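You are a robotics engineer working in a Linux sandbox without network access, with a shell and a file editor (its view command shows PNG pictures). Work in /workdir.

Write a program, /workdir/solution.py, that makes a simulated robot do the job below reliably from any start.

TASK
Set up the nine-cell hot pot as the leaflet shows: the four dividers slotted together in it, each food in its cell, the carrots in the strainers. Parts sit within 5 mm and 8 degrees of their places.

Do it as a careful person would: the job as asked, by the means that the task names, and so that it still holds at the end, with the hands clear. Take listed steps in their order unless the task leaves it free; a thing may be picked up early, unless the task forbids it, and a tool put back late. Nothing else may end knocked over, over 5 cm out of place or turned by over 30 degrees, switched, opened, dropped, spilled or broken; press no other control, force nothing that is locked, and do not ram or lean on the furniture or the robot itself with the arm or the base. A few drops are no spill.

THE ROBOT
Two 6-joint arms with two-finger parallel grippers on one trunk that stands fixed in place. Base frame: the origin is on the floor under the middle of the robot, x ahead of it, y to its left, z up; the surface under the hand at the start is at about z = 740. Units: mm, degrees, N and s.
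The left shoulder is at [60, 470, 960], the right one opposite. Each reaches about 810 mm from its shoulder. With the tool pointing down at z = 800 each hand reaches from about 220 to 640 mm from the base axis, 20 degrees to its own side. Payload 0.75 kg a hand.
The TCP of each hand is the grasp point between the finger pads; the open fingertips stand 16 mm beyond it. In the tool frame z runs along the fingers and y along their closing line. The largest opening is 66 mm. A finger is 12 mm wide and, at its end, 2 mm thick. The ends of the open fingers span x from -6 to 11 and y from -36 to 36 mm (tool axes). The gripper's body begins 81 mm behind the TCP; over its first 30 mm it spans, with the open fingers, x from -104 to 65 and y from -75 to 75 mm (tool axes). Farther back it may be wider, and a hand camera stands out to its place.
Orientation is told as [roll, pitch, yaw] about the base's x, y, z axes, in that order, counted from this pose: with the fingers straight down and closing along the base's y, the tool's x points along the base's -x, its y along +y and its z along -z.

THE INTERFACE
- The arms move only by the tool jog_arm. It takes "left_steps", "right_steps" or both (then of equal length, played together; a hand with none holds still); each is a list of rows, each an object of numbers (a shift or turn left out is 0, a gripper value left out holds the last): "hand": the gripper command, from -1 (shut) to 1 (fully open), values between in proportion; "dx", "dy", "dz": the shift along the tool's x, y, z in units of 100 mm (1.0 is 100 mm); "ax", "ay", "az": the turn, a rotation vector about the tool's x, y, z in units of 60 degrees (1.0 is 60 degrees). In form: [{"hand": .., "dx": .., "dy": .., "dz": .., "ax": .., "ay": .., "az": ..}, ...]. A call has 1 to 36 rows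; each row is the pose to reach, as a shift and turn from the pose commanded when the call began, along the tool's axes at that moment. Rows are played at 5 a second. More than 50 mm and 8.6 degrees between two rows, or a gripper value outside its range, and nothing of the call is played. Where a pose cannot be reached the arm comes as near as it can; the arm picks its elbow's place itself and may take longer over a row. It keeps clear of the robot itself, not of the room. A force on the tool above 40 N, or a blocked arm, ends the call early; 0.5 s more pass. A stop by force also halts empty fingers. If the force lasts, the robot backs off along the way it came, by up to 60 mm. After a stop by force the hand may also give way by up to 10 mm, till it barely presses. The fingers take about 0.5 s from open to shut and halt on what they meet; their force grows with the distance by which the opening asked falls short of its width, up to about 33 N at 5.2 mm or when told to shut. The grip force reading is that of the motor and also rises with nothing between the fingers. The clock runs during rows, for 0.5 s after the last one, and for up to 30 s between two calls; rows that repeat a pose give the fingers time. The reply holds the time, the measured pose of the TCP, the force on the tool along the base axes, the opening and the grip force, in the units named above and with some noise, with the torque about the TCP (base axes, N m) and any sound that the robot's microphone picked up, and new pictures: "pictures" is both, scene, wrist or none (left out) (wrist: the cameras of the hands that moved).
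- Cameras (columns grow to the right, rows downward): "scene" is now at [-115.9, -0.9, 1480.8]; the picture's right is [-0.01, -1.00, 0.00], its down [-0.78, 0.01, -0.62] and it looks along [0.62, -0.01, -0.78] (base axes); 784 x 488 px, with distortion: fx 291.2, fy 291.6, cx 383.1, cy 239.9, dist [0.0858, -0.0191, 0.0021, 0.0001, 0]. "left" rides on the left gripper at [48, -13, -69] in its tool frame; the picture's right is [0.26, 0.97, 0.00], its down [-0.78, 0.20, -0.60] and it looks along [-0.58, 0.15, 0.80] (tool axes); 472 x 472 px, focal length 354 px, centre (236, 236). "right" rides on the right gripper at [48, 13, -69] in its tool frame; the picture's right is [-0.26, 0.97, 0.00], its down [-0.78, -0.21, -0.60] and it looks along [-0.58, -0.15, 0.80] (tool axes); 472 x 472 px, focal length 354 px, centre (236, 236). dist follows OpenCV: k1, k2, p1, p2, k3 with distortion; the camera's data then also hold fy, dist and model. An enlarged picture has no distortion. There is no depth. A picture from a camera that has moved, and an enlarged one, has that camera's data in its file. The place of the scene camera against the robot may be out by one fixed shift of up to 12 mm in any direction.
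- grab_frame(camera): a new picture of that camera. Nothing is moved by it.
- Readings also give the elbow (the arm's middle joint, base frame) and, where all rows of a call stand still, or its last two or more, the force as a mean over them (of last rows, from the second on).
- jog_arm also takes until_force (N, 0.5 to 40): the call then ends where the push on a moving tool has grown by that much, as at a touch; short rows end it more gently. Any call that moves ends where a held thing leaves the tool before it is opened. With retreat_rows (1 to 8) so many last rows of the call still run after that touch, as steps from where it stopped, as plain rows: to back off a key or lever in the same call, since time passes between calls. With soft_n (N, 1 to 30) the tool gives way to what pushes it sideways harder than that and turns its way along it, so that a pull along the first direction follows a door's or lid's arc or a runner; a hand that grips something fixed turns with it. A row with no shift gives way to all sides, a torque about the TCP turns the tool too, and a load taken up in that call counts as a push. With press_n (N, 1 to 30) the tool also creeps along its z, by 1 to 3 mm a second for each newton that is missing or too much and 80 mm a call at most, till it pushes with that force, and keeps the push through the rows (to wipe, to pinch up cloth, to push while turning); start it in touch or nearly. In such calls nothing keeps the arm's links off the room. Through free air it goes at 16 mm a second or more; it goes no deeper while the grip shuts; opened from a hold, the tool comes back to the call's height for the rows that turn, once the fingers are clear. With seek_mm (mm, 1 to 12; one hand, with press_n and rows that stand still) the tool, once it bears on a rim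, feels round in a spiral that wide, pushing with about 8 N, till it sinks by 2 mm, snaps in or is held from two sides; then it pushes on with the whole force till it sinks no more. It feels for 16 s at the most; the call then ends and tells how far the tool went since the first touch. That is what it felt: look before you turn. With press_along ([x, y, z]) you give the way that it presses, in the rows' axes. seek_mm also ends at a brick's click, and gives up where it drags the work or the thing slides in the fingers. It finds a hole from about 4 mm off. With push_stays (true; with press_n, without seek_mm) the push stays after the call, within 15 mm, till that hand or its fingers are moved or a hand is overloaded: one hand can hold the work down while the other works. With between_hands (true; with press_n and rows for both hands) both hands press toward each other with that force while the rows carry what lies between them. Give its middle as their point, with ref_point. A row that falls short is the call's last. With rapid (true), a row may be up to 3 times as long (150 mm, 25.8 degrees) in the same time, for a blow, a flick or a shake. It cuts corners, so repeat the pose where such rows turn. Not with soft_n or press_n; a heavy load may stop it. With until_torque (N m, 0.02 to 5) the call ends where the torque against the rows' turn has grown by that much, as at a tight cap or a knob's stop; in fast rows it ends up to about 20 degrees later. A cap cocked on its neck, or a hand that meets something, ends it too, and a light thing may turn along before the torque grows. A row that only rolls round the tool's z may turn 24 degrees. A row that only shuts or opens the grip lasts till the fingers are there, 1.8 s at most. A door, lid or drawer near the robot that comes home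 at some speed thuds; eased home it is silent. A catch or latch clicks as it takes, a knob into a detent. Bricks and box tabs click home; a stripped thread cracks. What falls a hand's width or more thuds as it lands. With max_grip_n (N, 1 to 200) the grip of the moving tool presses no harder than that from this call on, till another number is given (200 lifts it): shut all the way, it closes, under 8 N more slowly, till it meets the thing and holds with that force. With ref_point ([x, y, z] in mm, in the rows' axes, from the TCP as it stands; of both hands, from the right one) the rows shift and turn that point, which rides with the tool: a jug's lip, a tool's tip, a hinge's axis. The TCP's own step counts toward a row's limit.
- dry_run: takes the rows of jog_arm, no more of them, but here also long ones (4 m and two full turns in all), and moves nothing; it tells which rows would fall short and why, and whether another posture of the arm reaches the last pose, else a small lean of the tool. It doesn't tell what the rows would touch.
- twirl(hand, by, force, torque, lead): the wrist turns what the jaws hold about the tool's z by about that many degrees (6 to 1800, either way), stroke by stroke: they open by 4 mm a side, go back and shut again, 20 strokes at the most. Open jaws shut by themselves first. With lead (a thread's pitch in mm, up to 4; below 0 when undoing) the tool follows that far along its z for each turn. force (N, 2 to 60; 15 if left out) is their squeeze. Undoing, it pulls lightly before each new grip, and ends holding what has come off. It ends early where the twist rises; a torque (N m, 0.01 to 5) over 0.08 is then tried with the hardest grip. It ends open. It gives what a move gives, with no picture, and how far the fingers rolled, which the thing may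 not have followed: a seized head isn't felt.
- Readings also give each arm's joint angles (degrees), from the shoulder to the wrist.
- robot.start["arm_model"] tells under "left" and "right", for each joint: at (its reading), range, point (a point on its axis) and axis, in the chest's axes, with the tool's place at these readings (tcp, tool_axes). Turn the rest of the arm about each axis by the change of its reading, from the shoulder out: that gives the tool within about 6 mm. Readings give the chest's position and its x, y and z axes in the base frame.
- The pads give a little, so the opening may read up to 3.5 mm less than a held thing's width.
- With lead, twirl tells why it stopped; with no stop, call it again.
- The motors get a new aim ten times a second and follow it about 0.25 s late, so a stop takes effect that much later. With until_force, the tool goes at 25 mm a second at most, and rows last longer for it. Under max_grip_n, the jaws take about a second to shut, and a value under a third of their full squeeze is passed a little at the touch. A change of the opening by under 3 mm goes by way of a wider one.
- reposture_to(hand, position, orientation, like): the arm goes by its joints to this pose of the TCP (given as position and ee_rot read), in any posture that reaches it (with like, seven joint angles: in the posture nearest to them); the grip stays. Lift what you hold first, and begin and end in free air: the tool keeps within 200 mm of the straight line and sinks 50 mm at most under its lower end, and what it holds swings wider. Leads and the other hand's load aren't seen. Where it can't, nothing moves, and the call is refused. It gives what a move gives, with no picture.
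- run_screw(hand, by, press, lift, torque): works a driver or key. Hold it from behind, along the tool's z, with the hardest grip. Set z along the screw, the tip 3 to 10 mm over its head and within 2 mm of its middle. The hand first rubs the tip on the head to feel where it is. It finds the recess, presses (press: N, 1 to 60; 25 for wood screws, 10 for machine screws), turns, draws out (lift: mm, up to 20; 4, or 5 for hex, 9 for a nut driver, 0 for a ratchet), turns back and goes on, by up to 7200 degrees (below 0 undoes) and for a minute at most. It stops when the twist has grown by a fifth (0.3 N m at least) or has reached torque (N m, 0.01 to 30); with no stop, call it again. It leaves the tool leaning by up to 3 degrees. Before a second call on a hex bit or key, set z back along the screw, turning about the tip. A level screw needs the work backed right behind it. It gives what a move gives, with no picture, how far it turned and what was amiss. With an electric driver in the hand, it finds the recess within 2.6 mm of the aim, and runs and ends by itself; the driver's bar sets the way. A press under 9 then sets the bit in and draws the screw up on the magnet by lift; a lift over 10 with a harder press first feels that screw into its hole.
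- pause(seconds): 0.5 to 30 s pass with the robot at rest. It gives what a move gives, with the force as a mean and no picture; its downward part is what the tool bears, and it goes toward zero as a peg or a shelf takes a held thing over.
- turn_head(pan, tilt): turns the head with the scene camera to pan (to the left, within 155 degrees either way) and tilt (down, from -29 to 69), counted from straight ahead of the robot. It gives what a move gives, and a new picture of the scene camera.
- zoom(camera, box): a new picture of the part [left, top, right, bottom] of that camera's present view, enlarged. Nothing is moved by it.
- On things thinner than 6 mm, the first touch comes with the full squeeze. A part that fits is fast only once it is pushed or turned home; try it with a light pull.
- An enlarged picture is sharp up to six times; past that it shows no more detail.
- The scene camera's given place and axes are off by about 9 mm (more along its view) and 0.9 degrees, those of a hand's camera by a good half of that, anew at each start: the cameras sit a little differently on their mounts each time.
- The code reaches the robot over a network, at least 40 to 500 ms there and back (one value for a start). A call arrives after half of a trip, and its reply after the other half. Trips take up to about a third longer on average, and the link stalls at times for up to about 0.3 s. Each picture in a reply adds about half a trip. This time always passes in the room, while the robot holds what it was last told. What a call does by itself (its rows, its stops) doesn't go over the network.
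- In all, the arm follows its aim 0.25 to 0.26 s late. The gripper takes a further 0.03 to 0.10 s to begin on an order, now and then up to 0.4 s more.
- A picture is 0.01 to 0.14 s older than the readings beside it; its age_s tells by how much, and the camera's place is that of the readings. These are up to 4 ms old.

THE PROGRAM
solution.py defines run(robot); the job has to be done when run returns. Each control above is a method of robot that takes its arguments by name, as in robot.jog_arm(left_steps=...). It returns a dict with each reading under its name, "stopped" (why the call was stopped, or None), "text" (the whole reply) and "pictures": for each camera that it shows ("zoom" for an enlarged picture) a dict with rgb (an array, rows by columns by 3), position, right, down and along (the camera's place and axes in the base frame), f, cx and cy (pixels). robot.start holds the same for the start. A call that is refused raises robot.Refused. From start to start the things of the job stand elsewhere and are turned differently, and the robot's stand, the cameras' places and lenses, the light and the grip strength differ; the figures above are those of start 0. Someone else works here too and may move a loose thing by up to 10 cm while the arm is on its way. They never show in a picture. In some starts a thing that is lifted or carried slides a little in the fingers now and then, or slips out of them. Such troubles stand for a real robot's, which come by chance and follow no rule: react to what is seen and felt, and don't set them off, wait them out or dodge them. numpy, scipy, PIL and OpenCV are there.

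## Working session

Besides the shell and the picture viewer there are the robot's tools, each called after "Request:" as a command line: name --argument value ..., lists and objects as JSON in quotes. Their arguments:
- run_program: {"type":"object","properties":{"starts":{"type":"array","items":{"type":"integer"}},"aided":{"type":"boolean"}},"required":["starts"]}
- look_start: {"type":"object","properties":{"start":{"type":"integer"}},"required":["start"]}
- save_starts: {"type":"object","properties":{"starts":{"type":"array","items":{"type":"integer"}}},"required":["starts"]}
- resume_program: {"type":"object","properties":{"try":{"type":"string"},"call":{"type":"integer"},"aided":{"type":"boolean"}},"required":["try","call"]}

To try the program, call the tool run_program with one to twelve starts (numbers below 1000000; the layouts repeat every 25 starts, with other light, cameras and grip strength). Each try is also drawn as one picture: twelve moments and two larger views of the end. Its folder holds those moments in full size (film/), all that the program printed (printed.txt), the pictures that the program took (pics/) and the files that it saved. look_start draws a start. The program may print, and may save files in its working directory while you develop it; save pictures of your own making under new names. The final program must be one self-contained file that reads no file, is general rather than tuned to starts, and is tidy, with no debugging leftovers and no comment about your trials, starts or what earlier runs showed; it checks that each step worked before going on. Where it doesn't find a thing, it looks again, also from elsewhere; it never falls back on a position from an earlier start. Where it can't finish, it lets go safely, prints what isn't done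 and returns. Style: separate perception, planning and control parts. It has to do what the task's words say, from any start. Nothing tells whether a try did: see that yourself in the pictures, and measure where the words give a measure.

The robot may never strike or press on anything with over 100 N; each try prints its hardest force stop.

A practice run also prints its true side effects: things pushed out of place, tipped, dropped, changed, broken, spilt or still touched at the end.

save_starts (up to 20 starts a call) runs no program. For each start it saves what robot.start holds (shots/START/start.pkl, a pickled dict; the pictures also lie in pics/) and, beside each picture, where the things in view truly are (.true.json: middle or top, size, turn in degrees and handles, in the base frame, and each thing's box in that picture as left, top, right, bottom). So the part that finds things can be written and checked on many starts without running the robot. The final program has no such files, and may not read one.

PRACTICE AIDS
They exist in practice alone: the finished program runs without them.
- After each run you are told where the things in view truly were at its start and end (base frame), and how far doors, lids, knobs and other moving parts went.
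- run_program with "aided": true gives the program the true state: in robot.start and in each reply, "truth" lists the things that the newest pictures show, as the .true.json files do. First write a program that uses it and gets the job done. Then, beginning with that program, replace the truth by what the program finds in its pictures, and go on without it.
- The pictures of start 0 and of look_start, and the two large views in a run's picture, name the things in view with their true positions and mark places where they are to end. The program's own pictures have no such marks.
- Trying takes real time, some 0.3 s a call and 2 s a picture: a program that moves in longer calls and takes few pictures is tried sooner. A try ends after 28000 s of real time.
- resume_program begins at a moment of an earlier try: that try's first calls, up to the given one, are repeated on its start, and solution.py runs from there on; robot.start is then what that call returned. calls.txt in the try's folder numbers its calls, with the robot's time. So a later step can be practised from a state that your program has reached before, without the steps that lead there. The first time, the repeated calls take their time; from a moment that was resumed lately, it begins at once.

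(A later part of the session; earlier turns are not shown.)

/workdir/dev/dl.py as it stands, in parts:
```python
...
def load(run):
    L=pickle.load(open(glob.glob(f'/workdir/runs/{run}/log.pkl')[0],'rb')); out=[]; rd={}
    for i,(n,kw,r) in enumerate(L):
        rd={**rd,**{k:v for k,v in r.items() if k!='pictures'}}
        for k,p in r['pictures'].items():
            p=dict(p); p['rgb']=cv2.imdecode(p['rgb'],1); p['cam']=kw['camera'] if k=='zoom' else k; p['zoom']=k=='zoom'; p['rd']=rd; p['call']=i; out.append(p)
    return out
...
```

```bash
cd /workdir; cat src/h_world.py src/g_calibration.py src/f_find.py; cat dev/puts.py dev/ev.py
```

```text
# ======================================================================================
# Perception: what is known of the table
# ======================================================================================


class Thing:
    """A part with its pose (None while it is lost), and the arm that holds it."""

    def __init__(self, kind):
        self.kind, self.pose, self.holder = kind, None, None

    @property
    def shape(self):
        return SHAPES[self.kind]

    @property
    def position(self):
        return self.pose[:3, 3]

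    def covers(self, point, half):
        return self.pose is not None and np.all(np.abs(carry(inverse(self.pose), point)[:2]) < half)

    def corners(self, place=None):
        """Corners of the box around it, at its own pose or at another."""
        points = np.concatenate([self.shape.ends.reshape(-1, 3)] + self.shape.bodies)
        box = list(itertools.product(*zip(points.min(axis=0), points.max(axis=0))))
        return carry(self.pose if place is None else place, box)


class World:
    def __init__(self, kinds):
        self.pot, self.tray, self.rack = Thing("pot"), Thing("tray"), Thing("rack")
        self.parts = [Thing(kind) for kind in kinds]

    def standing(self, without=()):
        """The things that have been found and are in no hand."""
        return [thing for thing in [self.pot, self.tray, self.rack] + self.parts
                if thing.pose is not None and thing.holder is None and thing not in without]

    def with_contents(self, thing):
        """The thing, and what stands in it."""
        half = {"pot": POT_WALL, "tray": TRAY_HALF, "rack": RACK_HALF}.get(thing.kind, 0)
        return [thing] + [part for part in self.standing() if part in self.parts and thing.covers(part.position, half)]

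    def is_taken(self, place, reach):
        """Whether a part that has been found stands there already."""
        return any(np.linalg.norm(part.position[:2] - place[:2, 3]) < reach for part in self.standing() if part in self.parts)

    def move(self, thing, place):
        step = place @ inverse(thing.pose)
        for moved in self.with_contents(thing):
            moved.pose = step @ moved.pose

    def boxes(self, without=()):
        return [box for thing in self.standing(without) for box in thing.shape.boxes_at(thing.pose)]

    def floor(self, point, kind):
        """The height on which a part of this kind stands at that point."""
        for thing in self.standing():
            if thing.kind == "strainer" and kind in FOOD_SIZES and thing.covers(point, 15):
                return thing.position[2] + CUP_FLOOR
        for thing, half, height in ((self.pot, POT_WALL, POT_FLOOR), (self.tray, TRAY_HALF, TRAY_FLOOR),
                                    (self.rack, RACK_HALF, RACK_FLOOR)):
            if thing.covers(point, half):
                return TABLE + height
        return TABLE


def shape_of(things, frame):
    """The things as one shape in the given frame."""
    return Shape.joined([(thing.shape, inverse(frame) @ thing.pose) for thing in things])


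def rack_slots(rack):
    return [rack @ pose((0, (1.5 - k) * RACK_PITCH, RACK_FLOOR + DIVIDER_HEIGHT / 2)) for k in range(4)]


# ======================================================================================
# Perception: where the cameras and the hands truly are
# ======================================================================================

SCENE_CAMERA_SPREAD = spread_of((7, 7, 13), 0.65)


def find_mount(view, reading, opening):
    """The pose of a hand's camera in the tool's frame, from how it sees its fingers."""
    view.pose = inverse(reading) @ view.told
    spread = spread_about(view.pose, np.eye(4), spread_of((3.5, 3.5, 8), 0.3))
    fit = fit_shape([view], fingers_shape(opening), np.eye(4), spread, effort=6)
    return inverse(fit.pose) @ view.pose, fit


def levelling(camera, seen):
    """The likeliest error of the camera's pose, given that the thing seen stands flat on the table."""
    def flaws(state):
        place = nudged(camera, SCENE_CAMERA_SPREAD @ state) @ inverse(camera) @ seen
        return np.array([place[2, 3] - TABLE, place[0, 2], place[1, 2]])

    state = np.zeros(6)
    for _ in range(3):
        slope = np.array([flaws(state + 1e-3 * step) - flaws(state) for step in np.eye(6)]).T / 1e-3
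        state = state - np.linalg.pinv(slope) @ flaws(state)
    return nudged(np.eye(4), SCENE_CAMERA_SPREAD @ state)


class Calibration:
    """Maps an arm's readings to its true pose: joint offsets, and small twists at base and tool."""

    SPREAD = np.repeat([2.2 * DEG, 12, 0.6 * DEG, 0.4, 0.3 * DEG], [6, 3, 3, 3, 3])
    LOCAL = spread_of(0.7, 0.25) ** 2
    PIVOT = np.array([400.0, 0.0, 800.0])

    def __init__(self, chain):
        self.chain = chain
        self.values, self.covariance = np.zeros(18), np.diag(self.SPREAD**2)
        self.leftover, self.leftover_at = np.zeros(6), np.eye(4)
        side = np.sign(chain.shoulder[1])
        usual = [tool_pose((x, side * y, 850), 0) for x, y in ((300, 0), (300, 300), (450, 100), (550, 300))]
        self.sightings = [(place, place, spread_of(9, 10) ** 2) for place in usual]
        self.solve()

    def ends(self):
        base = pose(self.PIVOT + self.values[6:9], turn(self.values[9:12])) @ pose(-self.PIVOT)
        return base, nudged(np.eye(4), self.values[12:])

    def modelled(self, reading):
        base, tool = self.ends()
        return base @ self.chain.tool(self.chain.joints(reading) + self.values[:6]) @ tool

    def local(self, place):
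        """What the model missed at the newest sighting; it fades with the distance from there."""
        distance, angle = gap(place, self.leftover_at)
        return self.leftover * np.exp(-(distance / 130) ** 2 - (angle / (35 * DEG)) ** 2)

    def true_pose(self, reading):
        place = self.modelled(reading)
        return nudged(place, self.local(place))

    def reading_for(self, place):
        base, tool = self.ends()
        bare = inverse(base) @ nudged(place, -self.local(place)) @ inverse(tool)
        return self.chain.tool(self.chain.joints(bare) - self.values[:6])

    def slope(self, reading):
        tool, points, axes = self.chain.frames(self.chain.joints(reading) + self.values[:6])
        shifts = np.r_[np.cross(axes, tool[:3, 3] - points), np.eye(3), np.cross(np.eye(3), tool[:3, 3] - self.PIVOT)]
        turns = np.r_[axes, np.zeros((3, 3)), np.eye(3)]
        return np.r_[np.c_[shifts @ tool[:3, :3], turns @ tool[:3, :3]], np.eye(6)].T

    def spread(self, reading):
        slope = self.slope(reading)
        return np.linalg.cholesky(slope @ self.covariance @ slope.T + 2 * self.LOCAL)

    def solve(self):
        for rounds in range(4):
            stiffness, pull = np.diag(self.SPREAD**-2), -self.values / self.SPREAD**2
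            for reading, seen, noise in self.sightings:
                miss, slope = twist_between(self.modelled(reading), seen), self.slope(reading)
                weight = np.linalg.inv(noise + self.LOCAL)
                weight /= 1 + (rounds > 0) * miss @ weight @ miss / 20
                stiffness += slope.T @ weight @ slope
                pull += slope.T @ weight @ miss
            self.covariance = np.linalg.inv(stiffness)
            self.values += self.covariance @ pull

    def learn(self, reading, seen, information):
        noise = np.linalg.inv(information + np.linalg.inv(spread_of(30, 20) ** 2))
        self.sightings.append((reading, seen, noise))
        self.solve()
        self.leftover_at = self.modelled(reading)
        self.leftover = self.LOCAL @ np.linalg.solve(self.LOCAL + noise, twist_between(self.leftover_at, seen))


# ======================================================================================
# Perception: first guesses from colour and outline
# ======================================================================================

WORK_AREA = np.array([[160.0, -420.0], [820.0, 500.0]])


def starred(grey, pixels_per_mm):
    """The dark pixels around thin bright lines: in the shade a mushroom shows only by its star."""
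    thin, wide = (cv2.getStructuringElement(cv2.MORPH_ELLIPSE, (int(mm * pixels_per_mm) | 1,) * 2) for mm in (5, 23))
    ground = cv2.morphologyEx(grey, cv2.MORPH_OPEN, thin)
    return (cv2.dilate(np.uint8(grey > 1.5 * ground), wide) > 0) & (ground < 90)


def colour_mask(view, kind):
    """The pixels that have the colour of a food or of a strainer's grip, judged against the green table."""
    rgb = cv2.GaussianBlur(view.rgb.astype(np.float32), (0, 0), 1.0) + 1
    red, green, blue = np.moveaxis(rgb, 2, 0)
    table = (red < 0.72 * green) & (blue < 1.04 * green) & (blue > 0.78 * green)
    if table.mean() > 0.05:
        red, green, blue = np.moveaxis(rgb * (80, 145, 134) / np.median(rgb[table], axis=0), 2, 0)
    red, blue = red / green, blue / green
    mask = {"strainer": (blue > 1.6) & (red < 0.6) & (blue * green > 115),
            "carrot": (red > 1.2) & (blue < 0.96),
            "soup": (red > 1.15) & (blue > 0.96) & (red + blue > 2.45),
            "corn": (red > 0.8) & (red < 1.2) & (blue < 0.8),
            "tofu": (red > 0.7) & (red < 1.1) & (blue > 0.82) & (blue < 1.08) & (green > 125),
            "mushroom": (red > 0.76) & (red < 1.3) & (blue > 0.9) & (blue < 1.4) & (green < 115)}[kind]
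    if kind == "mushroom":
        mask |= starred(green, view.focal / (view.eye[2] - TABLE))
    return (mask & (view.blocked == 0)).astype(np.float32)


class TopView:
    """The work area as if seen from straight above, true for whatever lies at one height."""

    STEP = 2.0

    def __init__(self, view, level):
        xs, ys = (np.arange(low, high, self.STEP) for low, high in WORK_AREA.T)
        self.points = np.stack(np.meshgrid(xs, ys, [level], indexing="ij"), axis=-1)[:, :, 0]
        self.view, self.pixels = view, view.project(self.points)
        self.shown = view.shows(self.pixels)

    def peaks(self, score, apart, count):
        tops = np.argwhere((score == ndimage.maximum_filter(score, int(apart / self.STEP) * 2 + 1)) & (score > 0))
        return [tuple(top) for top in tops[np.argsort(-score[tuple(tops.T)])[:count]]]

    def blobs(self, mask, radius, count):
        """Middles of the patches of a mask that have about this radius, clearest first."""
        flat = self.view.sample(self.pixels, mask) * self.shown
        inner, outer = (cv2.GaussianBlur(flat, (0, 0), share * radius / self.STEP) for share in (0.65, 1.4))
        return [self.points[top] for top in self.peaks(inner - outer - 0.07, radius, count)]

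    def outlines(self, lines, yaws, count):
        """(x, y, yaw) at which lines along a part's x and y lie best on edges, clearest first."""
        slopes = np.stack(np.gradient(self.view.sample(self.pixels), axis=(0, 1)), axis=-1)
        reach = int(np.linalg.norm(lines, axis=-1).max() / self.STEP) + 2
        best, best_yaw = np.zeros(self.shown.shape), np.zeros(self.shown.shape)
        for yaw in yaws:
            axes = turn(Z * yaw)[:2, :2].astype(np.float32)
            rises = [np.linalg.norm(slopes @ axis, axis=2) * self.shown for axis in axes.T]
            score = 0
            for k in (0, 1):
                stencil = np.zeros((2 * reach + 1,) * 2, np.float32)
                for line in lines[lines[:, 0, k] == lines[:, 1, k]]:
                    cv2.line(stencil, *np.round(line @ axes.T / self.STEP + reach).astype(int)[:, ::-1].tolist(), 1)
                edge = np.maximum(rises[k] - 2 * rises[1 - k], 0)
                edge = cv2.blur(cv2.dilate(edge / (edge + 4), np.ones((3, 3))), (3, 3))
                score = score + cv2.filter2D(edge, -1, stencil, borderType=cv2.BORDER_CONSTANT)
            best_yaw[score > best] = yaw
            best = np.maximum(best, score)
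        return [(*self.points[top][:2], best_yaw[top]) for top in self.peaks(best, 14, count)]


def sides_of(x, y):
    corners = rectangle(x, y, 0)[:, :2]
    return np.stack([corners[:-1], corners[1:]], axis=1)


def coloured_share(view, kind, place, boxes):
    """How much of what should show of a part's coloured body has its colour."""
    body = carry(place, SHAPES[kind].bodies[-1])
    points = body * 0.85 + body.mean(axis=0) * 0.15
    pixels = view.project(points[~hidden(points, view.eye, boxes)])
    pixels = pixels[view.shows(pixels)]
    return view.sample(pixels, colour_mask(view, kind)).mean() if len(pixels) else 0.0
"""puts.py RUNGLOB: true offsets in the pot frame before/after each release"""
import pickle,sys,glob,re,numpy as np
np.set_printoptions(precision=1,suppress=True)
NAME={'tofu':'tofu cube','soup':'soup base block','corn':'corn round','carrot':'carrot round','mushroom':'shiitake mushroom','strainer':'strainer'}
rows=[]
for d in sorted(glob.glob('../runs/'+sys.argv[1])):
    L=pickle.load(open(d+'/log.pkl','rb')); notes=[l.split() for l in open(d+'/notes.txt') if l[0]!=' ']
    for n in notes:
        if n[2]=='put' and n[3] in NAME:
            i=int(n[0]); j=next((k for k in range(i+1,min(i+22,len(L))) if L[k][0]=='jog_arm' and any('hand' in v[0] for a,v in L[k][1].items() if 'steps' in a)),None)
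            if j is None: continue
            def get(k):
                T=L[k][2]['truth']; pot=[t for t in T if t['name']=='square pot'][0]; side='right' if 'right_steps' in L[j][1] else 'left'
                t=min((t for t in T if t['name']==NAME[n[3]]),key=lambda t:np.linalg.norm(np.subtract(t['centre'],L[j][2][side+'_position'])[:2]))
                z=(complex(*t['centre'][:2])-complex(*pot['centre'][:2])-2.5*(n[3]=='strainer')*np.exp(1j*np.radians(t['yaw'])))*np.exp(-1j*np.radians(pot['yaw']+90)); c=np.round([z.real/76,z.imag/76])
                return c,np.r_[z.real-c[0]*76,z.imag-c[1]*76,t['centre'][2]-t['size'][2]/2-744,t['tilt']]
            k=j-1
            while not L[k][2].get('truth'): k-=1
            try: c,a=get(k); _,b=get(j)
            except Exception as e: continue
            off=[' '.join(m[m.index('off')+1:-1]) for m in notes if m[2]=='go' and i<int(m[0])<j][-1]
            if abs(c).max()<=1: rows.append((n[3],tuple(c+0),d[8:],j,a,b,off))
for r in sorted(rows,key=lambda r:r[:3]): print('%-9s%+d%+d %s %d'%(r[0],*r[1],r[2],r[3]),'before',r[4],'moved',(r[5]-r[4])[:2],'end %.1f'%np.hypot(*r[5][:2]),'believed',r[6])
"""ev.py RUN a b: calls a..b with text and truth changes"""
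import pickle,sys,numpy as np
run=sys.argv[1]; a,b=map(int,sys.argv[2:4])
L=pickle.load(open(f'../runs/{run}/log.pkl','rb')); N={}
for l in open(f'../runs/{run}/notes.txt'):
    if l[0]!=' ': N.setdefault(int(l.split()[0]),[]).append(' '.join(l.split()[2:]))
seen=[]
for i,(n,kw,r) in enumerate(L[:b+1]):
    if i>=a:
        print(i,n,{k:(len(v) if 'steps' in k else v) for k,v in kw.items()},'t',r.get('t'),[(r.get(s+'_gripper_width'),r.get(s+'_grasp_force'),r.get(s+'_wrist_force')) for s in('left','right') if s+'_steps' in kw],r['stopped'] or '',[l for l in r['text'].split('\n') if 'sound' in l or 'heard' in l or 'thud' in l] or '')
        for l in N.get(i,[])[:int(sys.argv[4]) if len(sys.argv)>4 else 4]: print('      #',l[:170])
    for t in r.get('truth') or []:
        if not any(t['name']==u['name'] and np.linalg.norm(np.subtract(t['centre'],u['centre']))<2.5 and abs(t['tilt']-u['tilt'])<3 for u in seen):
            seen.append(t)
            if i>=a: print('      TRUE',t['name'],t['centre'],t['yaw'],t['tilt'])
```

```bash
cd /workdir/dev; python puts.py '015*'; grep -H TROUBLE ../runs/015*/notes.txt
```

```text
carrot   +0-1 015_start1 292 before [ 0.  1. 31.  1.] moved [0. 0.] end 1.0 believed [0.8 0.4 -0.1]
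carrot   +0-1 015_start10 297 before [ 0.7  1.  27.   2. ] moved [-0. -1.] end 0.7 believed [0.7 0.6 -0.5]
carrot   +0-1 015_start11 284 before [ 0.  1. 30.  1.] moved [-4. -3.] end 4.5 believed [-0.2 1.3 0.9]
carrot   +0-1 015_start12 283 before [ 0.  0. 28.  2.] moved [-2. -2.] end 2.8 believed [0.3 -0.3 -0.2]
carrot   +0-1 015_start13 308 before [ 0.3 -1.  26.   2. ] moved [ 0. -1.] end 2.0 believed [0.1 -0.8 -0.6]
carrot   +0-1 015_start14 284 before [ 0.  1. 27.  2.] moved [-1. -3.] end 2.2 believed [-0.6 -0.6 -1.4]
carrot   +0-1 015_start15 295 before [ 0.  1. 29.  3.] moved [0. 2.] end 3.0 believed [0.4 0.7 1.9]
carrot   +0-1 015_start2 297 before [ 0.  1. 29.  2.] moved [0. 0.] end 1.0 believed [-0.7 0.9 1.3]
carrot   +0-1 015_start6 270 before [-1.3  1.  19.   2. ] moved [0. 0.] end 1.7 believed [-0.2 0.9 -0.3]
carrot   +0-1 015_start7 281 before [-1.3  0.  27.   2. ] moved [-2.1 -3. ] end 4.5 believed [-0.9 0.4 0.4]
carrot   +0-1 015_start8 287 before [ 0.  0. 29.  2.] moved [-1.  0.] end 1.0 believed [-0.0 -0.2 -0.2]
carrot   +0+1 015_start1 277 before [ 0.  0. 26.  2.] moved [0. 2.] end 2.0 believed [-1.5 -0.3 -1.8]
carrot   +0+1 015_start10 282 before [ 0.3 -1.  25.   2. ] moved [-3.1 -4.9] end 6.6 believed [-0.0 -0.6 -2.4]
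carrot   +0+1 015_start11 268 before [ 0.  0. 33.  2.] moved [-2.  0.] end 2.0 believed [0.9 0.3 0.2]
carrot   +0+1 015_start12 268 before [ 0.  0. 27.  2.] moved [0. 0.] end 0.0 believed [0.2 -0.3 -0.4]
carrot   +0+1 015_start13 286 before [-0.3 -1.  29.   2. ] moved [1. 0.] end 1.2 believed [0.8 -0.3 0.6]
carrot   +0+1 015_start14 267 before [ 0.  0. 31.  2.] moved [-2. -1.] end 2.2 believed [-0.3 -0.1 -0.2]
carrot   +0+1 015_start15 279 before [ 1.  0. 31.  3.] moved [-3.  2.] end 2.8 believed [0.9 -0.0 2.9]
carrot   +0+1 015_start2 282 before [ 0. -1. 29.  2.] moved [0. 1.] end 0.0 believed [0.3 0.6 0.2]
carrot   +0+1 015_start6 255 before [ 1.3 -0.  28.   2. ] moved [0. 1.] end 1.7 believed [1.3 0.1 1.0]
carrot   +0+1 015_start7 266 before [ 1.3 -1.  27.   2. ] moved [0. 1.] end 1.3 believed [0.7 -0.8 -1.9]
carrot   +0+1 015_start8 272 before [ 0.  0. 28.  2.] moved [0. 0.] end 0.0 believed [0.0 0.2 0.3]
carrot   +0+1 015_start9 265 before [-0.3  0.  25.   2. ] moved [ 0. -1.] end 1.0 believed [0.3 -0.5 -2.2]
corn     -1-1 015_start1 242 before [ 1.   2.  23.5  1. ] moved [0. 0.] end 2.2 believed [0.5 0.7 -0.6]
corn     -1-1 015_start10 247 before [-0.3 -0.7 21.5  1. ] moved [0. 0.] end 0.8 believed [-0.2 0.1 0.1]
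corn     -1-1 015_start11 238 before [ 2.   1.  23.5  1. ] moved [0. 0.] end 2.2 believed [0.9 0.8 -0.2]
corn     -1-1 015_start12 238 before [ 0.   0.  21.5  0. ] moved [0. 0.] end 0.0 believed [0.4 -1.0 0.2]
corn     -1-1 015_start13 244 before [ 0.3 -0.3 19.5  0. ] moved [0. 0.] end 0.5 believed [-0.4 -0.8 -1.3]
corn     -1-1 015_start14 230 before [ 1.   0.  14.5  1. ] moved [0. 0.] end 1.0 believed [0.5 -0.5 0.8]
corn     -1-1 015_start15 243 before [ 0.   1.  24.5  0. ] moved [0. 0.] end 1.0 believed [0.1 0.9 -0.7]
corn     -1-1 015_start2 249 before [ 1.   1.  22.5  0. ] moved [0. 0.] end 1.4 believed [0.3 1.1 0.5]
corn     -1-1 015_start6 222 before [-0.3  1.3 20.5  1. ] moved [0. 0.] end 1.4 believed [0.5 0.6 1.5]
corn     -1-1 015_start7 236 before [ 0.7  1.3 21.5  0. ] moved [0. 0.] end 1.5 believed [1.0 0.8 -0.2]
corn     -1-1 015_start9 232 before [ 2.3  0.7 23.5  0. ] moved [-1. -0.] end 1.5 believed [0.6 0.5 -0.6]
corn     +1+1 015_start1 227 before [ 0.  -2.  30.5  1. ] moved [0. 0.] end 2.0 believed [-1.0 -1.5 -2.6]
corn     +1+1 015_start10 231 before [ 1.3  0.7 31.5  2. ] moved [0. 0.] end 1.5 believed [0.3 1.0 0.7]
corn     +1+1 015_start11 223 before [-1.   0.  27.5  2. ] moved [0. 1.] end 1.4 believed [0.9 0.0 0.4]
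corn     +1+1 015_start12 223 before [ 2.  -1.  28.5  1. ] moved [0. 0.] end 2.2 believed [0.8 -0.7 0.3]
corn     +1+1 015_start13 228 before [ 0.7 -0.6 27.5  1. ] moved [1. 1.] end 1.7 believed [0.1 -1.1 -1.1]
corn     +1+1 015_start14 215 before [ 0.  -2.  26.5  3. ] moved [0. 1.] end 1.0 believed [-1.0 -0.1 1.3]
corn     +1+1 015_start2 234 before [-1.  -1.  25.5  1. ] moved [0. 0.] end 1.4 believed [-0.5 -0.1 -2.1]
corn     +1+1 015_start6 207 before [-0.7 -1.3 25.5  1. ] moved [0. 0.] end 1.5 believed [-1.1 -0.2 -2.8]
corn     +1+1 015_start7 221 before [ 0.3  0.7 33.5  2. ] moved [ 1. -0.] end 1.5 believed [-0.7 0.6 1.1]
corn     +1+1 015_start8 219 before [ 0.  -1.  27.5  1. ] moved [1. 0.] end 1.4 believed [-0.7 -0.9 -3.7]
corn     +1+1 015_start9 217 before [-0.3 -0.7 28.5  1. ] moved [0. 0.] end 0.7 believed [-0.7 -0.8 -2.2]
mushroom -1+1 015_start1 307 before [ 1.  0. 24.  1.] moved [-1.  0.] end 0.0 believed [-0.7 -0.3 0.1]
mushroom -1+1 015_start10 312 before [ 2.3  1.3 24.   1. ] moved [-1.3 -2.3] end 1.4 believed [-0.1 0.6 -1.0]
mushroom -1+1 015_start11 301 before [ 2.  1. 22.  1.] moved [-1.  0.] end 1.4 believed [-0.1 -0.6 -0.9]
mushroom -1+1 015_start12 298 before [ 3.  1. 26.  0.] moved [-1.  0.] end 2.2 believed [0.7 -0.1 0.2]
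mushroom -1+1 015_start14 301 before [ 2.  2. 26.  0.] moved [0. 0.] end 2.8 believed [-1.1 -0.5 -2.5]
mushroom -1+1 015_start15 312 before [ 1.  1. 23.  0.] moved [0. 0.] end 1.4 believed [-0.2 -0.3 -0.1]
mushroom -1+1 015_start2 312 before [ 0.  0. 26.  0.] moved [0. 0.] end 0.0 believed [0.5 0.2 -0.5]
mushroom -1+1 015_start6 285 before [ 1.4  2.3 26.   0. ] moved [0. 0.] end 2.7 believed [0.6 1.0 1.8]
mushroom -1+1 015_start7 297 before [ 1.3  0.3 24.   1. ] moved [0. 0.] end 1.4 believed [-1.1 -1.0 -0.6]
mushroom -1+1 015_start8 302 before [ 1.  0. 26.  1.] moved [0. 0.] end 1.0 believed [-0.4 0.0 0.1]
mushroom +1-1 015_start1 322 before [ 0. -1. 22.  1.] moved [-1.  0.] end 1.4 believed [-0.1 0.2 -0.6]
mushroom +1-1 015_start11 318 before [ 0. -1. 20.  2.] moved [0. 0.] end 1.0 believed [0.1 0.6 0.2]
mushroom +1-1 015_start12 314 before [ 0. -1. 22.  2.] moved [-1.  0.] end 1.4 believed [-0.4 0.1 0.7]
mushroom +1-1 015_start14 318 before [ 0. -2. 23.  0.] moved [0. 0.] end 2.0 believed [-1.5 -0.3 -1.1]
mushroom +1-1 015_start15 327 before [ 1.  0. 24.  0.] moved [0. 0.] end 1.0 believed [0.9 -0.1 0.3]
mushroom +1-1 015_start2 327 before [ 1.  1. 24.  0.] moved [0. 0.] end 1.4 believed [0.4 -0.0 -0.7]
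mushroom +1-1 015_start6 300 before [ 0.7  0.6 24.   1. ] moved [-0. -1.] end 0.8 believed [-0.7 0.4 0.5]
mushroom +1-1 015_start7 313 before [-0.4 -3.3 21.   1. ] moved [1.4 2.3] end 1.4 believed [-0.8 -0.5 0.7]
mushroom +1-1 015_start8 317 before [ 1.  0. 24.  1.] moved [0. 0.] end 1.0 believed [0.9 0.3 0.4]
soup     +0+0 015_start1 257 before [ 0. -1. 19.  0.] moved [0. 0.] end 1.0 believed [-0.1 -1.0 -1.3]
soup     +0+0 015_start10 262 before [ 1.  1. 16.  0.] moved [-1.  0.] end 1.0 believed [0.4 0.1 0.7]
soup     +0+0 015_start11 253 before [ 0.  0. 19.  0.] moved [ 0. -1.] end 1.0 believed [-0.1 -0.4 0.2]
soup     +0+0 015_start12 253 before [ 1.  0. 19.  1.] moved [0. 0.] end 1.0 believed [0.4 -0.2 -0.6]
soup     +0+0 015_start13 271 before [-2. -1. 19.  1.] moved [0. 0.] end 2.2 believed [-1.1 -0.3 -0.2]
soup     +0+0 015_start14 252 before [-1.  0. 18.  0.] moved [0. 0.] end 1.0 believed [-0.6 -0.5 -1.4]
soup     +0+0 015_start15 261 before [ 0.  1. 16.  0.] moved [0. 0.] end 1.0 believed [-0.3 0.6 0.4]
soup     +0+0 015_start2 266 before [ 1.  2. 20.  1.] moved [0. 0.] end 2.2 believed [-0.1 0.8 0.0]
soup     +0+0 015_start6 237 before [-1.  1. 16.  0.] moved [0. 0.] end 1.4 believed [0.0 1.3 1.8]
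soup     +0+0 015_start7 251 before [-0. -1. 15.  1.] moved [-0. -1.] end 2.0 believed [0.0 -0.2 -1.2]
soup     +0+0 015_start9 247 before [-0.  1. 18.  0.] moved [0. 0.] end 1.0 believed [0.2 1.0 -0.4]
strainer +0-1 015_start1 178 before [ 1.  -0.5  0.   1. ] moved [0. 1.] end 1.1 believed [-0.6 -0.9 1.7]
strainer +0-1 015_start10 182 before [-0.4  0.5  0.   0. ] moved [0. 1.] end 1.5 believed [-1.0 0.4 0.5]
strainer +0-1 015_start11 176 before [2.  0.5 0.  0. ] moved [0. 1.] end 2.5 believed [0.7 -0.2 0.6]
strainer +0-1 015_start12 177 before [-0.   0.5  0.   0. ] moved [0. 0.] end 0.5 believed [0.1 -0.0 0.9]
strainer +0-1 015_start13 178 before [0.3 1.5 0.  1. ] moved [-1. -0.] end 1.6 believed [-0.1 0.9 0.5]
strainer +0-1 015_start14 169 before [1.  0.5 0.  0. ] moved [0. 0.] end 1.2 believed [0.5 -0.1 0.7]
strainer +0-1 015_start15 180 before [-0.  -1.5  0.   0. ] moved [0. 0.] end 1.5 believed [-0.1 -0.6 0.8]
strainer +0-1 015_start7 174 before [0.7 0.5 1.  1. ] moved [-1.  0.] end 0.6 believed [-0.1 1.0 1.4]
strainer +0-1 015_start8 170 before [ 1.  -1.5  0.   1. ] moved [1. 0.] end 2.5 believed [-0.4 -0.3 0.8]
strainer +0-1 015_start9 169 before [1.3 0.5 0.  0. ] moved [1. 0.] end 2.4 believed [0.2 -0.2 0.7]
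strainer +0+1 015_start1 162 before [1.  0.5 2.  1. ] moved [0. 0.] end 1.1 believed [-0.7 -0.2 1.6]
strainer +0+1 015_start10 165 before [ 1.4 -0.5  0.   1. ] moved [0. 0.] end 1.5 believed [0.4 0.5 0.1]
strainer +0+1 015_start11 159 before [-1.   2.5  1.   2. ] moved [0. 1.] end 3.6 believed [-0.2 0.8 3.9]
strainer +0+1 015_start12 161 before [1.  1.5 0.  0. ] moved [ 0. -0.] end 1.8 believed [-0.1 0.3 0.7]
strainer +0+1 015_start13 163 before [-0.4 -0.5  0.   1. ] moved [ 0. -1.] end 1.5 believed [0.3 1.0 0.5]
strainer +0+1 015_start14 154 before [ 1.  -0.5  1.   2. ] moved [ 0. -2.] end 2.7 believed [0.0 -1.7 -1.7]
strainer +0+1 015_start15 160 before [ 2.  -1.5  0.   1. ] moved [-1.  0.] end 1.8 believed [-1.4 -0.5 -0.3]
strainer +0+1 015_start2 171 before [ 1.  -0.5  0.   1. ] moved [ 0. -1.] end 1.8 believed [1.1 -0.4 0.2]
strainer +0+1 015_start6 151 before [ 0.4 -0.5  1.   1. ] moved [-0. -1.] end 1.5 believed [1.5 -0.1 0.5]
strainer +0+1 015_start7 157 before [ 1.4 -0.5  0.   1. ] moved [-0. -1.] end 2.0 believed [-0.1 -0.0 0.7]
strainer +0+1 015_start8 154 before [-1.   1.5  0.   0. ] moved [ 1. -1.] end 0.5 believed [-1.0 0.6 0.8]
strainer +0+1 015_start9 154 before [-0.4  0.5  1.   1. ] moved [ 0. -1.] end 0.6 believed [-0.6 -0.5 -1.4]
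tofu     -1+0 015_start1 211 before [0. 0. 3. 1.] moved [0. 0.] end 0.0 believed [-0.3 -0.9 -1.1]
tofu     -1+0 015_start10 212 before [0.  1.3 2.  0. ] moved [-1.  0.] end 1.7 believed [-0.7 0.4 -0.7]
tofu     -1+0 015_start11 206 before [0. 0. 5. 1.] moved [ 0. -1.] end 1.0 believed [0.5 -0.3 -0.1]
tofu     -1+0 015_start12 209 before [0. 1. 6. 0.] moved [0. 0.] end 1.0 believed [-0.6 -0.5 -0.7]
tofu     -1+0 015_start13 212 before [-1.  -0.3  4.   0. ] moved [0. 0.] end 1.1 believed [-1.1 -0.8 -0.7]
tofu     -1+0 015_start14 199 before [1. 0. 4. 0.] moved [ 0. -1.] end 1.4 believed [0.4 -0.4 0.3]
tofu     -1+0 015_start2 219 before [-1.  0.  3.  0.] moved [0. 0.] end 1.0 believed [-0.3 0.2 -0.6]
tofu     -1+0 015_start6 190 before [-1.   1.3  1.   0. ] moved [ 1. -0.] end 1.3 believed [-0.0 -0.1 0.6]
tofu     -1+0 015_start7 207 before [1.  0.3 3.  0. ] moved [0. 0.] end 1.0 believed [0.4 0.4 1.3]
tofu     -1+0 015_start8 203 before [0. 2. 3. 0.] moved [0. 0.] end 2.0 believed [-0.2 1.0 1.4]
tofu     -1+0 015_start9 203 before [1.  0.7 5.  0. ] moved [0. 0.] end 1.2 believed [0.1 0.7 -0.6]
tofu     +1+0 015_start1 196 before [0. 0. 6. 0.] moved [0. 0.] end 0.0 believed [-1.1 -1.6 -0.6]
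tofu     +1+0 015_start10 197 before [-0.  -1.3  1.   0. ] moved [0. 0.] end 1.3 believed [-0.2 -0.9 -2.6]
tofu     +1+0 015_start11 191 before [2. 1. 3. 0.] moved [-1.  0.] end 1.4 believed [0.8 -0.0 -1.0]
tofu     +1+0 015_start12 193 before [-1.  0.  4.  1.] moved [ 0. -1.] end 1.4 believed [-1.1 -0.8 -3.5]
tofu     +1+0 015_start13 193 before [1.  0.3 5.  0. ] moved [0. 0.] end 1.1 believed [0.8 0.2 0.8]
tofu     +1+0 015_start14 184 before [-1. -1.  4.  0.] moved [0. 0.] end 1.4 believed [-0.3 -0.3 0.8]
tofu     +1+0 015_start15 199 before [ 0. -2.  1.  1.] moved [0. 0.] end 2.0 believed [-1.1 -2.6 -4.1]
tofu     +1+0 015_start6 174 before [ 0.  -0.3  0.   0. ] moved [0. 0.] end 0.3 believed [0.4 0.1 -1.6]
tofu     +1+0 015_start7 190 before [ 0.  -0.3  4.   0. ] moved [0. 0.] end 0.3 believed [-0.2 -0.1 0.8]
tofu     +1+0 015_start8 188 before [-1.  1.  3.  0.] moved [-1.  0.] end 2.2 believed [-0.4 -0.2 -1.2]
tofu     +1+0 015_start9 186 before [1.  0.3 4.  0. ] moved [-0.  1.] end 1.7 believed [0.5 -0.5 -0.2]
../runs/015_start10/notes.txt:32 22/135 TROUBLE the pot is not where it was
../runs/015_start12/notes.txt:32 22/123 TROUBLE the pot is not where it was
../runs/015_start13/notes.txt:253 48/461 TROUBLE the move was stopped: stopped in row 10 (right hand): the held thing left the tool; the commanded pose is now the measured one
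../runs/015_start13/notes.txt:291 56/524 TROUBLE the carrot is not where it was
../runs/015_start13/notes.txt:311 59/555 TROUBLE the carrot does not stand where it was set down
../runs/015_start13/notes.txt:316 61/564 TROUBLE there is no way to bring the strainer at cell (+0, -1)
../runs/015_start13/notes.txt:317 62/567 TROUBLE there is no way to bring the strainer at cell (+0, -1)
../runs/015_start13/notes.txt:318 63/569 TROUBLE there is no way to bring the carrot at cell (+0, -1)
../runs/015_start14/notes.txt:235 49/475 TROUBLE the soup is not where it was
../runs/015_start2/notes.txt:146 38/329 TROUBLE the strainer cannot be set down as it is held
../runs/015_start6/notes.txt:156 37/329 TROUBLE the strainer is not where it was
../runs/015_start6/notes.txt:162 44/346 TROUBLE there is no way to bring the strainer at cell (+0, -1)
../runs/015_start6/notes.txt:162 47/349 TROUBLE there is no way to bring the strainer at cell (+0, -1)
../runs/015_start8/notes.txt:239 51/483 TROUBLE the soup is not where it was
../runs/015_start9/notes.txt:268 55/529 TROUBLE the carrot does not stand where it was set down
../runs/015_start9/notes.txt:273 56/539 TROUBLE there is no way to bring the strainer at cell (+0, +1)
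../runs/015_start9/notes.txt:274 58/542 TROUBLE there is no way to bring the strainer at cell (+0, +1)
../runs/015_start9/notes.txt:277 60/554 TROUBLE the carrot is not where it was
../runs/015_start9/notes.txt:284 63/569 TROUBLE the carrot is not where it was
../runs/015_start9/notes.txt:291 65/584 TROUBLE the carrot is not where it was
```

```bash
cd /workdir/dev; python ev.py 015_start9 258 269 3; python ev.py 015_start13 303 312 3; ls ../runs/015_start9 ../runs/015_start9/pics | head -20; cat dl.py; sed -n 1,60p replay.py
```

```text
258 grab_frame {'camera': 'right'} t None []  
      # bearings right Fit(q0.62 s67 n0.8) [0.0 0.2 0.5 0.2 0.1 -0.1]
      # held carrot Fit(q0.82 s18 n1.0) [2.3 -0.3 0.4 0.1 -1.6 -0.0]
259 jog_arm {'right_steps': 11} t 636.0 [(37.8, 14.3, [1.3, 1.3, 1.1])]  
      # go right [331.6 85.3 842.7 0.1 -13.4 60.3] off [-0.1 0.8 1.7] 0.25
      TRUE carrot round [329.0, 72.0, 833.0] -80.0 2
260 zoom {'camera': 'scene', 'box': [268, 230, 480, 362]} t None []  
      # vessel pot Fit(q0.69 s65 n0.1) [0.2 0.0 0.0 0.0 0.0 0.1]
      # grip carrot 37.80 14.30
261 grab_frame {'camera': 'right'} t None []  
      # bearings right Fit(q0.58 s68 n1.1) [0.3 0.1 1.0 0.1 0.1 0.0]
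      # held carrot Fit(q0.80 s18 n0.0) [0.0 0.0 0.0 0.0 -0.0 -0.0]
      # put carrot drop 23.26
262 jog_arm {'right_steps': 9} t 640.1 [(37.8, 14.7, [-1.7, -5.1, 0.1])]  
      # go right [331.6 95.3 832.7 0.1 -13.4 60.2] off [-0.1 -2.2 -2.1] 0.48
      TRUE carrot round [329.0, 79.0, 820.0] -80.0 2
263 jog_arm {'right_steps': 8} t 642.5 [(37.8, 14.3, [0.1, 2.1, 2.2])]  
      # go right [331.6 95.3 812.3 0.1 -13.4 60.2] off [0.6 -0.1 0.4] 0.12
      TRUE carrot round [330.0, 81.0, 802.0] -80.0 2
264 jog_arm {'right_steps': 8} t 644.9 [(37.8, 14.1, [-0.5, -2.4, 1.1])]  
      # go right [331.6 95.3 794.0 0.1 -13.4 60.2] off [0.3 -0.5 -2.2] 0.08
      TRUE carrot round [330.0, 81.0, 781.0] -80.0 2
265 jog_arm {'right_steps': 4} t 646.5 [(40.2, 0.0, [-2.3, -4.6, -0.7])]  
      TRUE carrot round [330.0, 80.0, 760.0] -80.0 0
266 jog_arm {'right_steps': 11} t 649.5 [(40.2, 0.0, [-1.0, 1.0, -3.3])]  
      # go right [331.8 93.9 841.9 0.0 -13.0 60.4] off [0.0 -0.2 -2.0] 0.34
      TRUE strainer [330.0, 82.0, 843.0] 90.0 1
      TRUE carrot round [330.0, 80.0, 809.0] -80.0 1
267 jog_arm {'right_steps': 2} t 650.7 [(40.8, 0.0, [-0.2, -0.5, -1.6])]  
268 grab_frame {'camera': 'right'} t None []  
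      # bearings right Fit(q0.35 s58 n1.7) [-0.9 0.2 -1.4 0.1 -0.1 -0.0]
      # standing carrot Fit(q0.09 s2 n1.0) 0.00 [0.2 3.0 0.0 0.0 0.0 0.0]
      # TROUBLE the carrot does not stand where it was set down
269 jog_arm {'right_steps': 27} t 657.6 [(41.2, 0.1, [-0.8, 0.9, -3.4])]  
      # go right [300.0 -480.0 1000.0 0.0 0.0 30.0] off [0.9 0.4 0.7] 0.22
      TRUE strainer [288.0, -489.0, 1001.0] 60.0 14
      TRUE carrot round [280.0, -495.0, 968.0] -109.0 14
303 zoom {'camera': 'scene', 'box': [293, 229, 477, 344]} t None []  
      # vessel pot Fit(q0.70 s90 n0.0) [-0.1 -0.0 0.0 -0.0 0.0 -0.0]
      # grip carrot 37.50 14.20
304 grab_frame {'camera': 'right'} t None []  
      # bearings right Fit(q0.57 s144 n0.4) [-0.2 0.2 0.2 0.1 -0.0 0.0]
      # held carrot Fit(q0.77 s18 n0.6) [0.2 0.0 0.3 0.2 -1.5 0.0]
      # put carrot drop 23.70
305 jog_arm {'right_steps': 9} t 690.0 [(37.5, 14.1, [-0.2, 0.8, 1.8])]  
      # go right [333.0 -74.3 831.5 0.2 6.5 90.3] off [1.2 0.2 -0.1] 0.20
      TRUE carrot round [331.0, -90.0, 820.0] -97.0 2
306 jog_arm {'right_steps': 8} t 692.3 [(37.5, 14.8, [-0.5, -1.7, 0.8])]  
      # go right [333.0 -74.3 812.2 0.2 6.5 90.3] off [0.6 -0.7 -0.9] 0.34
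      TRUE carrot round [330.0, -91.0, 801.0] -97.0 2
307 jog_arm {'right_steps': 8} t 694.6 [(37.5, 14.1, [-0.5, 0.5, 1.3])]  
      # go right [333.0 -74.3 793.1 0.2 6.5 90.3] off [0.1 -0.8 -0.6] 0.32
      TRUE carrot round [330.0, -91.0, 782.0] -98.0 2
308 jog_arm {'right_steps': 4} t 696.1 [(40.6, 0.1, [0.3, 0.2, -0.9])]  
      TRUE carrot round [330.0, -92.0, 760.0] -98.0 0
309 jog_arm {'right_steps': 11} t 699.0 [(40.6, 0.0, [1.4, 0.1, -3.2])]  
      # go right [333.1 -75.2 842.5 0.1 6.4 90.0] off [-0.6 -1.0 -1.4] 0.19
      TRUE strainer [329.0, -92.0, 843.0] -90.0 0
      TRUE carrot round [329.0, -93.0, 809.0] -97.0 0
310 jog_arm {'right_steps': 2} t 700.1 [(41.5, 0.1, [1.4, 2.5, -1.0])]  
311 grab_frame {'camera': 'right'} t None []  
      # bearings right Fit(q0.42 s131 n0.4) [-0.1 -0.3 -0.1 -0.1 -0.0 -0.1]
      # standing carrot Fit(q0.12 s2 n1.3) 0.09 [-3.8 -0.8 0.0 0.0 0.0 0.0]
      # TROUBLE the carrot does not stand where it was set down
312 jog_arm {'right_steps': 21} t 705.6 [(41.9, 0.1, [0.5, 1.4, -3.2])]  
      # go right [300.0 -480.0 1000.0 0.0 0.0 30.0] off [-0.8 1.3 0.2] 0.29
      TRUE strainer [284.0, -491.0, 1001.0] -150.0 6
      TRUE carrot round [287.0, -490.0, 967.0] -157.0 6
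../runs/015_start9:
calls.txt
film
film.png
log.pkl
notes.txt
pics
printed.txt
solution.py

../runs/015_start9/pics:
000_left.json
000_left.png
000_right.json
000_right.png
000_scene.json
000_scene.png
005_left.json
005_left.png
007_right.json
import pickle,sys,glob,os,numpy as np,cv2
np.set_printoptions(precision=2,suppress=True,linewidth=190)
def load(run):
    L=pickle.load(open(glob.glob(f'/workdir/runs/{run}/log.pkl')[0],'rb')); out=[]; rd={}
    for i,(n,kw,r) in enumerate(L):
        rd={**rd,**{k:v for k,v in r.items() if k!='pictures'}}
        for k,p in r['pictures'].items():
            p=dict(p); p['rgb']=cv2.imdecode(p['rgb'],1); p['cam']=kw['camera'] if k=='zoom' else k; p['zoom']=k=='zoom'; p['rd']=rd; p['call']=i; out.append(p)
    return out
def mont(ims,path='/workdir/pics/a.png',cols=3,sc=1,labels=None):
    ims=[cv2.resize(i,None,fx=sc,fy=sc,interpolation=cv2.INTER_AREA if sc<1 else cv2.INTER_CUBIC) for i in ims]
    w=max(i.shape[1] for i in ims); h=max(i.shape[0] for i in ims); W=np.zeros((h*((len(ims)+cols-1)//cols),w*cols,3),np.uint8)
    for k,i in enumerate(ims):
        i=np.ascontiguousarray(i)
        if labels is not None: cv2.putText(i,str(labels[k]),(3,13),0,.45,(255,255,0),1)
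        W[h*(k//cols):h*(k//cols)+i.shape[0],w*(k%cols):w*(k%cols)+i.shape[1]]=i
    cv2.imwrite(path,W[...,::-1])
"""replay.py RUN [first last]: replays a try's log; draws the fits made at these calls."""
from hv import *
class End(Exception): pass
class Replay:
    Refused=KeyError
    def __init__(s,run):
        s.L=pickle.load(open(f'/workdir/runs/{run}/log.pkl','rb')); s.i=0; s.start=s.get(0); s.last=s.start
    def get(s,i):
        r=dict(s.L[i][2]); r['pictures']={k:dict(p,rgb=cv2.imdecode(p['rgb'],1)) for k,p in r['pictures'].items()}; DEV['n']=i; return r
    def __getattr__(s,n):
        def f(**kw):
            if s.i+1>=len(s.L): raise End
            if n=='jog_arm' and s.L[s.i+1][0]!=n: print('   (extra jog)'); return s.last
            acc={}
            while True:
                s.i+=1
                if s.i>=len(s.L) or s.i>DEV.get('last',1e9): raise End
                r=s.get(s.i); acc.update(r)
                if s.L[s.i][0]=='jog_arm': s.last=r
                if s.L[s.i][0]==n: return acc
                print('   (skipped',s.i,s.L[s.i][0],')')
        return f
if __name__=='__main__':
    run=sys.argv[1]; want=list(map(int,sys.argv[2:])); ims=[]; lab=[]; _fs=fit_shape; import lib
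    def fs(views,shape,guess,spread,boxes=(),effort=1):
        f=_fs(views,shape,guess,spread,boxes,effort)
        if DEV['n'] in want:
            for v in views: ims.append(draw(v,shape,f.pose,boxes=boxes,S=1.5,gamma=.7)); lab.append('%d %s'%(DEV['n'],lib._fmt(f)))
        return f
    lib.fit_shape=fs; DEV['last']=max(want or [1e9]); DEV['echo']=not want
    try: lib.run(Replay(run))
    except (End,Trouble) as e: print('end',e)
    if ims: mont(ims,cols=min(len(ims),2),labels=lab)
```

```bash
cd /workdir/dev; cat > carrots.py <<'E'
import pickle,sys,glob,numpy as np
np.set_printoptions(precision=1,suppress=True)
for d in sorted(glob.glob('../runs/'+sys.argv[1])):
    L=pickle.load(open(d+'/log.pkl','rb')); notes=[l.split() for l in open(d+'/notes.txt') if l[0]!=' ']
    for n in notes:
        if n[2]=='put' and n[3]=='carrot':
            i=int(n[0]); j=next((k for k in range(i+1,min(i+22,len(L))) if L[k][0]=='jog_arm' and any('hand' in v[0] for a,v in L[k][1].items() if 'steps' in a)),None)
            if j is None: continue
            side='right' if 'right_steps' in L[j][1] else 'left'
            def get(k,name):
                T=L[k][2]['truth']; t=min((t for t in T if t['name']==name),key=lambda t:np.linalg.norm(np.subtract(t['centre'],L[j][2][side+'_position'])[:2]))
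                c=np.array(t['centre'],float)
                if name=='strainer': c[:2]-=2.5*np.array([np.cos(np.radians(t['yaw'])),np.sin(np.radians(t['yaw']))])
                return c
            k=j-1
            go=[' '.join(m[4:-1]) for m in notes if m[2]=='go' and i<int(m[0])<j][-1]
            try: print(d[8:],j,go,'w',L[k][2][side+'_gripper_width'],L[j][2][side+'_gripper_width'],L[j+1][2][side+'_gripper_width'],'z',get(k,'carrot round')[2],'rel',(get(k,'carrot round')-get(k,'strainer'))[:2],'cmove',(get(j,'carrot round')-get(k,'carrot round'))[:2],'smove',get(j,'strainer')-get(k,'strainer'))
            except Exception as e: print(e)
E
python carrots.py '01[45]*'
```

```text
014_start0 287 [334.2 80.3 828.5 0.0 -8.6 45.3] off [1.1 0.0 1.5] w 38.3 42.3 42.3 z 811.0 rel [ 0.1 -2.5] cmove [0. 0.] smove [0. 0. 0.]
014_start0 305 [332.3 -70.4 793.1 -0.1 6.4 90.3] off [0.6 -0.1 0.3] w 38.1 42.1 42.1 z 776.0 rel [ 1.  -2.5] cmove [ 0. -1.] smove [ 1. -1.  0.]
014_start1 307 [335.7 -75.0 792.9 -0.1 15.2 44.9] off [0.2 0.2 0.0] w 37.8 42.3 42.3 z 775.0 rel [-1.  -1.5] cmove [0. 0.] smove [ 0. -0.  0.]
014_start2 287 [330.8 69.8 797.3 0.0 -8.3 45.0] off [0.2 0.5 3.3] w 37.8 41.9 41.9 z 783.0 rel [-1.   0.5] cmove [0. 0.] smove [0. 0. 0.]
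014_start2 303 [330.0 -84.5 796.5 -0.1 -17.1 90.0] off [0.2 -0.2 0.9] w 38.1 42.0 42.0 z 784.0 rel [ 1.  -2.5] cmove [0. 3.] smove [1. 0. 0.]
014_start3 351 [330.8 70.9 795.2 0.0 -7.9 90.0] off [0.7 1.6 7.3] w 38.3 42.1 42.1 z 786.0 rel [0.  4.5] cmove [0. 0.] smove [0. 0. 0.]
014_start3 368 [330.9 -75.9 792.4 0.1 6.4 90.0] off [0.6 1.8 1.0] w 38.2 42.0 42.0 z 776.0 rel [0.  0.5] cmove [1. 1.] smove [0. 1. 0.]
014_start4 288 [333.2 74.8 826.3 0.0 -8.6 45.1] off [-0.8 1.4 0.7] w 38.1 42.1 42.1 z 808.0 rel [-2.   1.5] cmove [0. 1.] smove [0. 0. 0.]
014_start4 304 [331.3 -75.8 794.0 0.2 1.3 90.1] off [0.8 0.6 0.1] w 38.2 41.9 41.9 z 777.0 rel [1.  0.5] cmove [0. 0.] smove [ 0. -0.  0.]
014_start5 289 [333.5 72.8 808.3 0.1 -8.5 44.9] off [-0.2 0.5 -0.3] w 38.1 42.2 42.2 z 791.0 rel [ 0.1 -0.5] cmove [0. 0.] smove [0. 0. 0.]
014_start5 307 [329.2 -77.0 792.7 -0.1 11.2 134.9] off [-0.3 0.2 -0.3] w 38.0 42.1 42.1 z 778.0 rel [ 0.  -0.5] cmove [ 0. -1.] smove [-0. -0.  0.]
015_start1 277 [332.5 74.0 796.5 -0.2 -17.6 60.1] off [-1.5 -0.3 -1.8] w 38.1 41.7 41.7 z 782.0 rel [-1.  -0.5] cmove [0. 2.] smove [-2. -1.  0.]
015_start1 292 [331.3 -75.8 796.2 0.1 1.4 90.0] off [0.8 0.4 -0.1] w 37.9 41.6 41.6 z 787.0 rel [-1.   0.5] cmove [0. 0.] smove [0. 0. 0.]
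015_start10 282 [333.6 73.6 796.0 -0.1 -13.5 60.1] off [-0.0 -0.6 -2.4] w 37.8 41.1 41.6 z 781.0 rel [-1.  -0.5] cmove [-3. -5.] smove [-1. -1.  0.]
015_start10 297 [333.1 -77.6 793.7 0.1 1.9 90.1] off [0.7 0.6 -0.5] w 37.6 41.8 41.8 z 783.0 rel [ 1.  -0.5] cmove [ 0. -1.] smove [ 1. -1.  0.]
015_start11 268 [332.2 73.2 800.0 0.3 -13.4 44.9] off [0.9 0.3 0.2] w 37.5 41.4 41.4 z 789.0 rel [ 1.  -3.5] cmove [-2.  0.] smove [ 1. -3.  0.]
015_start11 284 [332.6 -76.3 795.8 0.3 1.4 90.0] off [-0.2 1.3 0.9] w 37.7 41.9 41.9 z 786.0 rel [-2.  -0.5] cmove [-4. -3.] smove [-1. -0.  0.]
015_start12 268 [329.1 70.8 796.4 -0.1 -17.1 45.1] off [0.2 -0.3 -0.4] w 37.9 42.3 41.8 z 783.0 rel [-1.  -1.5] cmove [0. 0.] smove [0. 0. 0.]
015_start12 283 [329.7 -78.4 794.1 0.1 1.5 90.0] off [0.3 -0.3 -0.2] w 37.9 40.6 42.2 z 784.0 rel [ 0.  -0.5] cmove [-2. -2.] smove [0. 0. 0.]
015_start13 286 [331.7 73.2 796.4 0.1 -16.9 45.2] off [0.8 -0.3 0.6] w 37.8 41.5 41.5 z 785.0 rel [0.  0.5] cmove [1. 0.] smove [ 0. -0.  0.]
015_start13 308 [333.0 -74.3 793.1 0.2 6.5 90.3] off [0.1 -0.8 -0.6] w 37.5 40.6 40.6 z 782.0 rel [ 1.  -2.5] cmove [ 0. -1.] smove [1. 0. 0.]
015_start14 267 [329.9 77.0 797.8 0.3 -13.0 45.1] off [-0.3 -0.1 -0.2] w 37.8 41.6 41.6 z 787.0 rel [-1.   2.5] cmove [-2. -1.] smove [-1.  0.  0.]
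015_start14 284 [332.3 -69.5 795.3 0.3 2.0 90.2] off [-0.6 -0.6 -1.4] w 37.7 41.8 41.8 z 783.0 rel [-1.   0.5] cmove [-1. -3.] smove [-1.  0.  0.]
015_start15 279 [330.5 71.5 797.2 -0.1 -17.6 60.0] off [0.9 -0.0 2.9] w 37.9 41.8 41.8 z 787.0 rel [0.  1.5] cmove [-3.  2.] smove [-4.1  2.   0. ]
015_start15 295 [329.8 -79.1 794.5 -0.1 -2.7 89.9] off [0.4 0.7 1.9] w 37.9 41.6 41.6 z 785.0 rel [0.  1.5] cmove [0. 2.] smove [0. 0. 0.]
015_start2 282 [330.4 68.5 797.9 -0.1 -17.8 45.0] off [0.3 0.6 0.2] w 37.8 41.8 41.8 z 785.0 rel [-1.   0.5] cmove [0. 1.] smove [0. 1. 0.]
015_start2 297 [330.3 -79.6 794.1 0.0 1.2 89.9] off [-0.7 0.9 1.3] w 37.9 41.9 41.9 z 785.0 rel [-1.   0.5] cmove [0. 0.] smove [0. 0. 0.]
015_start6 255 [330.1 69.2 796.6 -0.1 -17.6 60.0] off [1.3 0.1 1.0] w 37.6 41.6 41.6 z 784.0 rel [1.  1.5] cmove [0. 1.] smove [-0.  1.  0.]
015_start6 270 [333.1 -80.0 786.8 0.1 0.9 44.9] off [-0.2 0.9 -0.3] w 37.5 41.3 41.3 z 775.0 rel [   1.  -150.5] cmove [0. 0.] smove [0. 0. 0.]
015_start7 266 [330.9 72.2 796.4 -0.1 -16.9 45.1] off [0.7 -0.8 -1.9] w 37.6 42.8 41.4 z 783.0 rel [1.  0.5] cmove [0. 1.] smove [0. 1. 0.]
015_start7 281 [331.3 -77.0 793.7 0.1 1.7 90.0] off [-0.9 0.4 0.4] w 37.7 42.6 42.1 z 783.0 rel [-1.  -0.5] cmove [-2. -3.] smove [-1. -0.  0.]
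015_start8 272 [332.5 73.5 796.5 -0.0 -17.4 45.4] off [0.0 0.2 0.3] w 38.0 41.7 41.7 z 784.0 rel [ 0.  -0.5] cmove [0. 0.] smove [ 0. -0.  0.]
015_start8 287 [333.1 -76.1 796.2 0.1 1.3 90.4] off [-0.0 -0.2 -0.2] w 37.8 40.9 41.9 z 785.0 rel [-2.   1.5] cmove [-1.  0.] smove [-2.  0.  0.]
015_start9 265 [331.6 95.3 794.0 0.1 -13.4 60.2] off [0.3 -0.5 -2.2] w 37.8 40.2 40.2 z 781.0 rel [0.  0.5] cmove [ 0. -1.] smove [ 0. -1.  0.]
```

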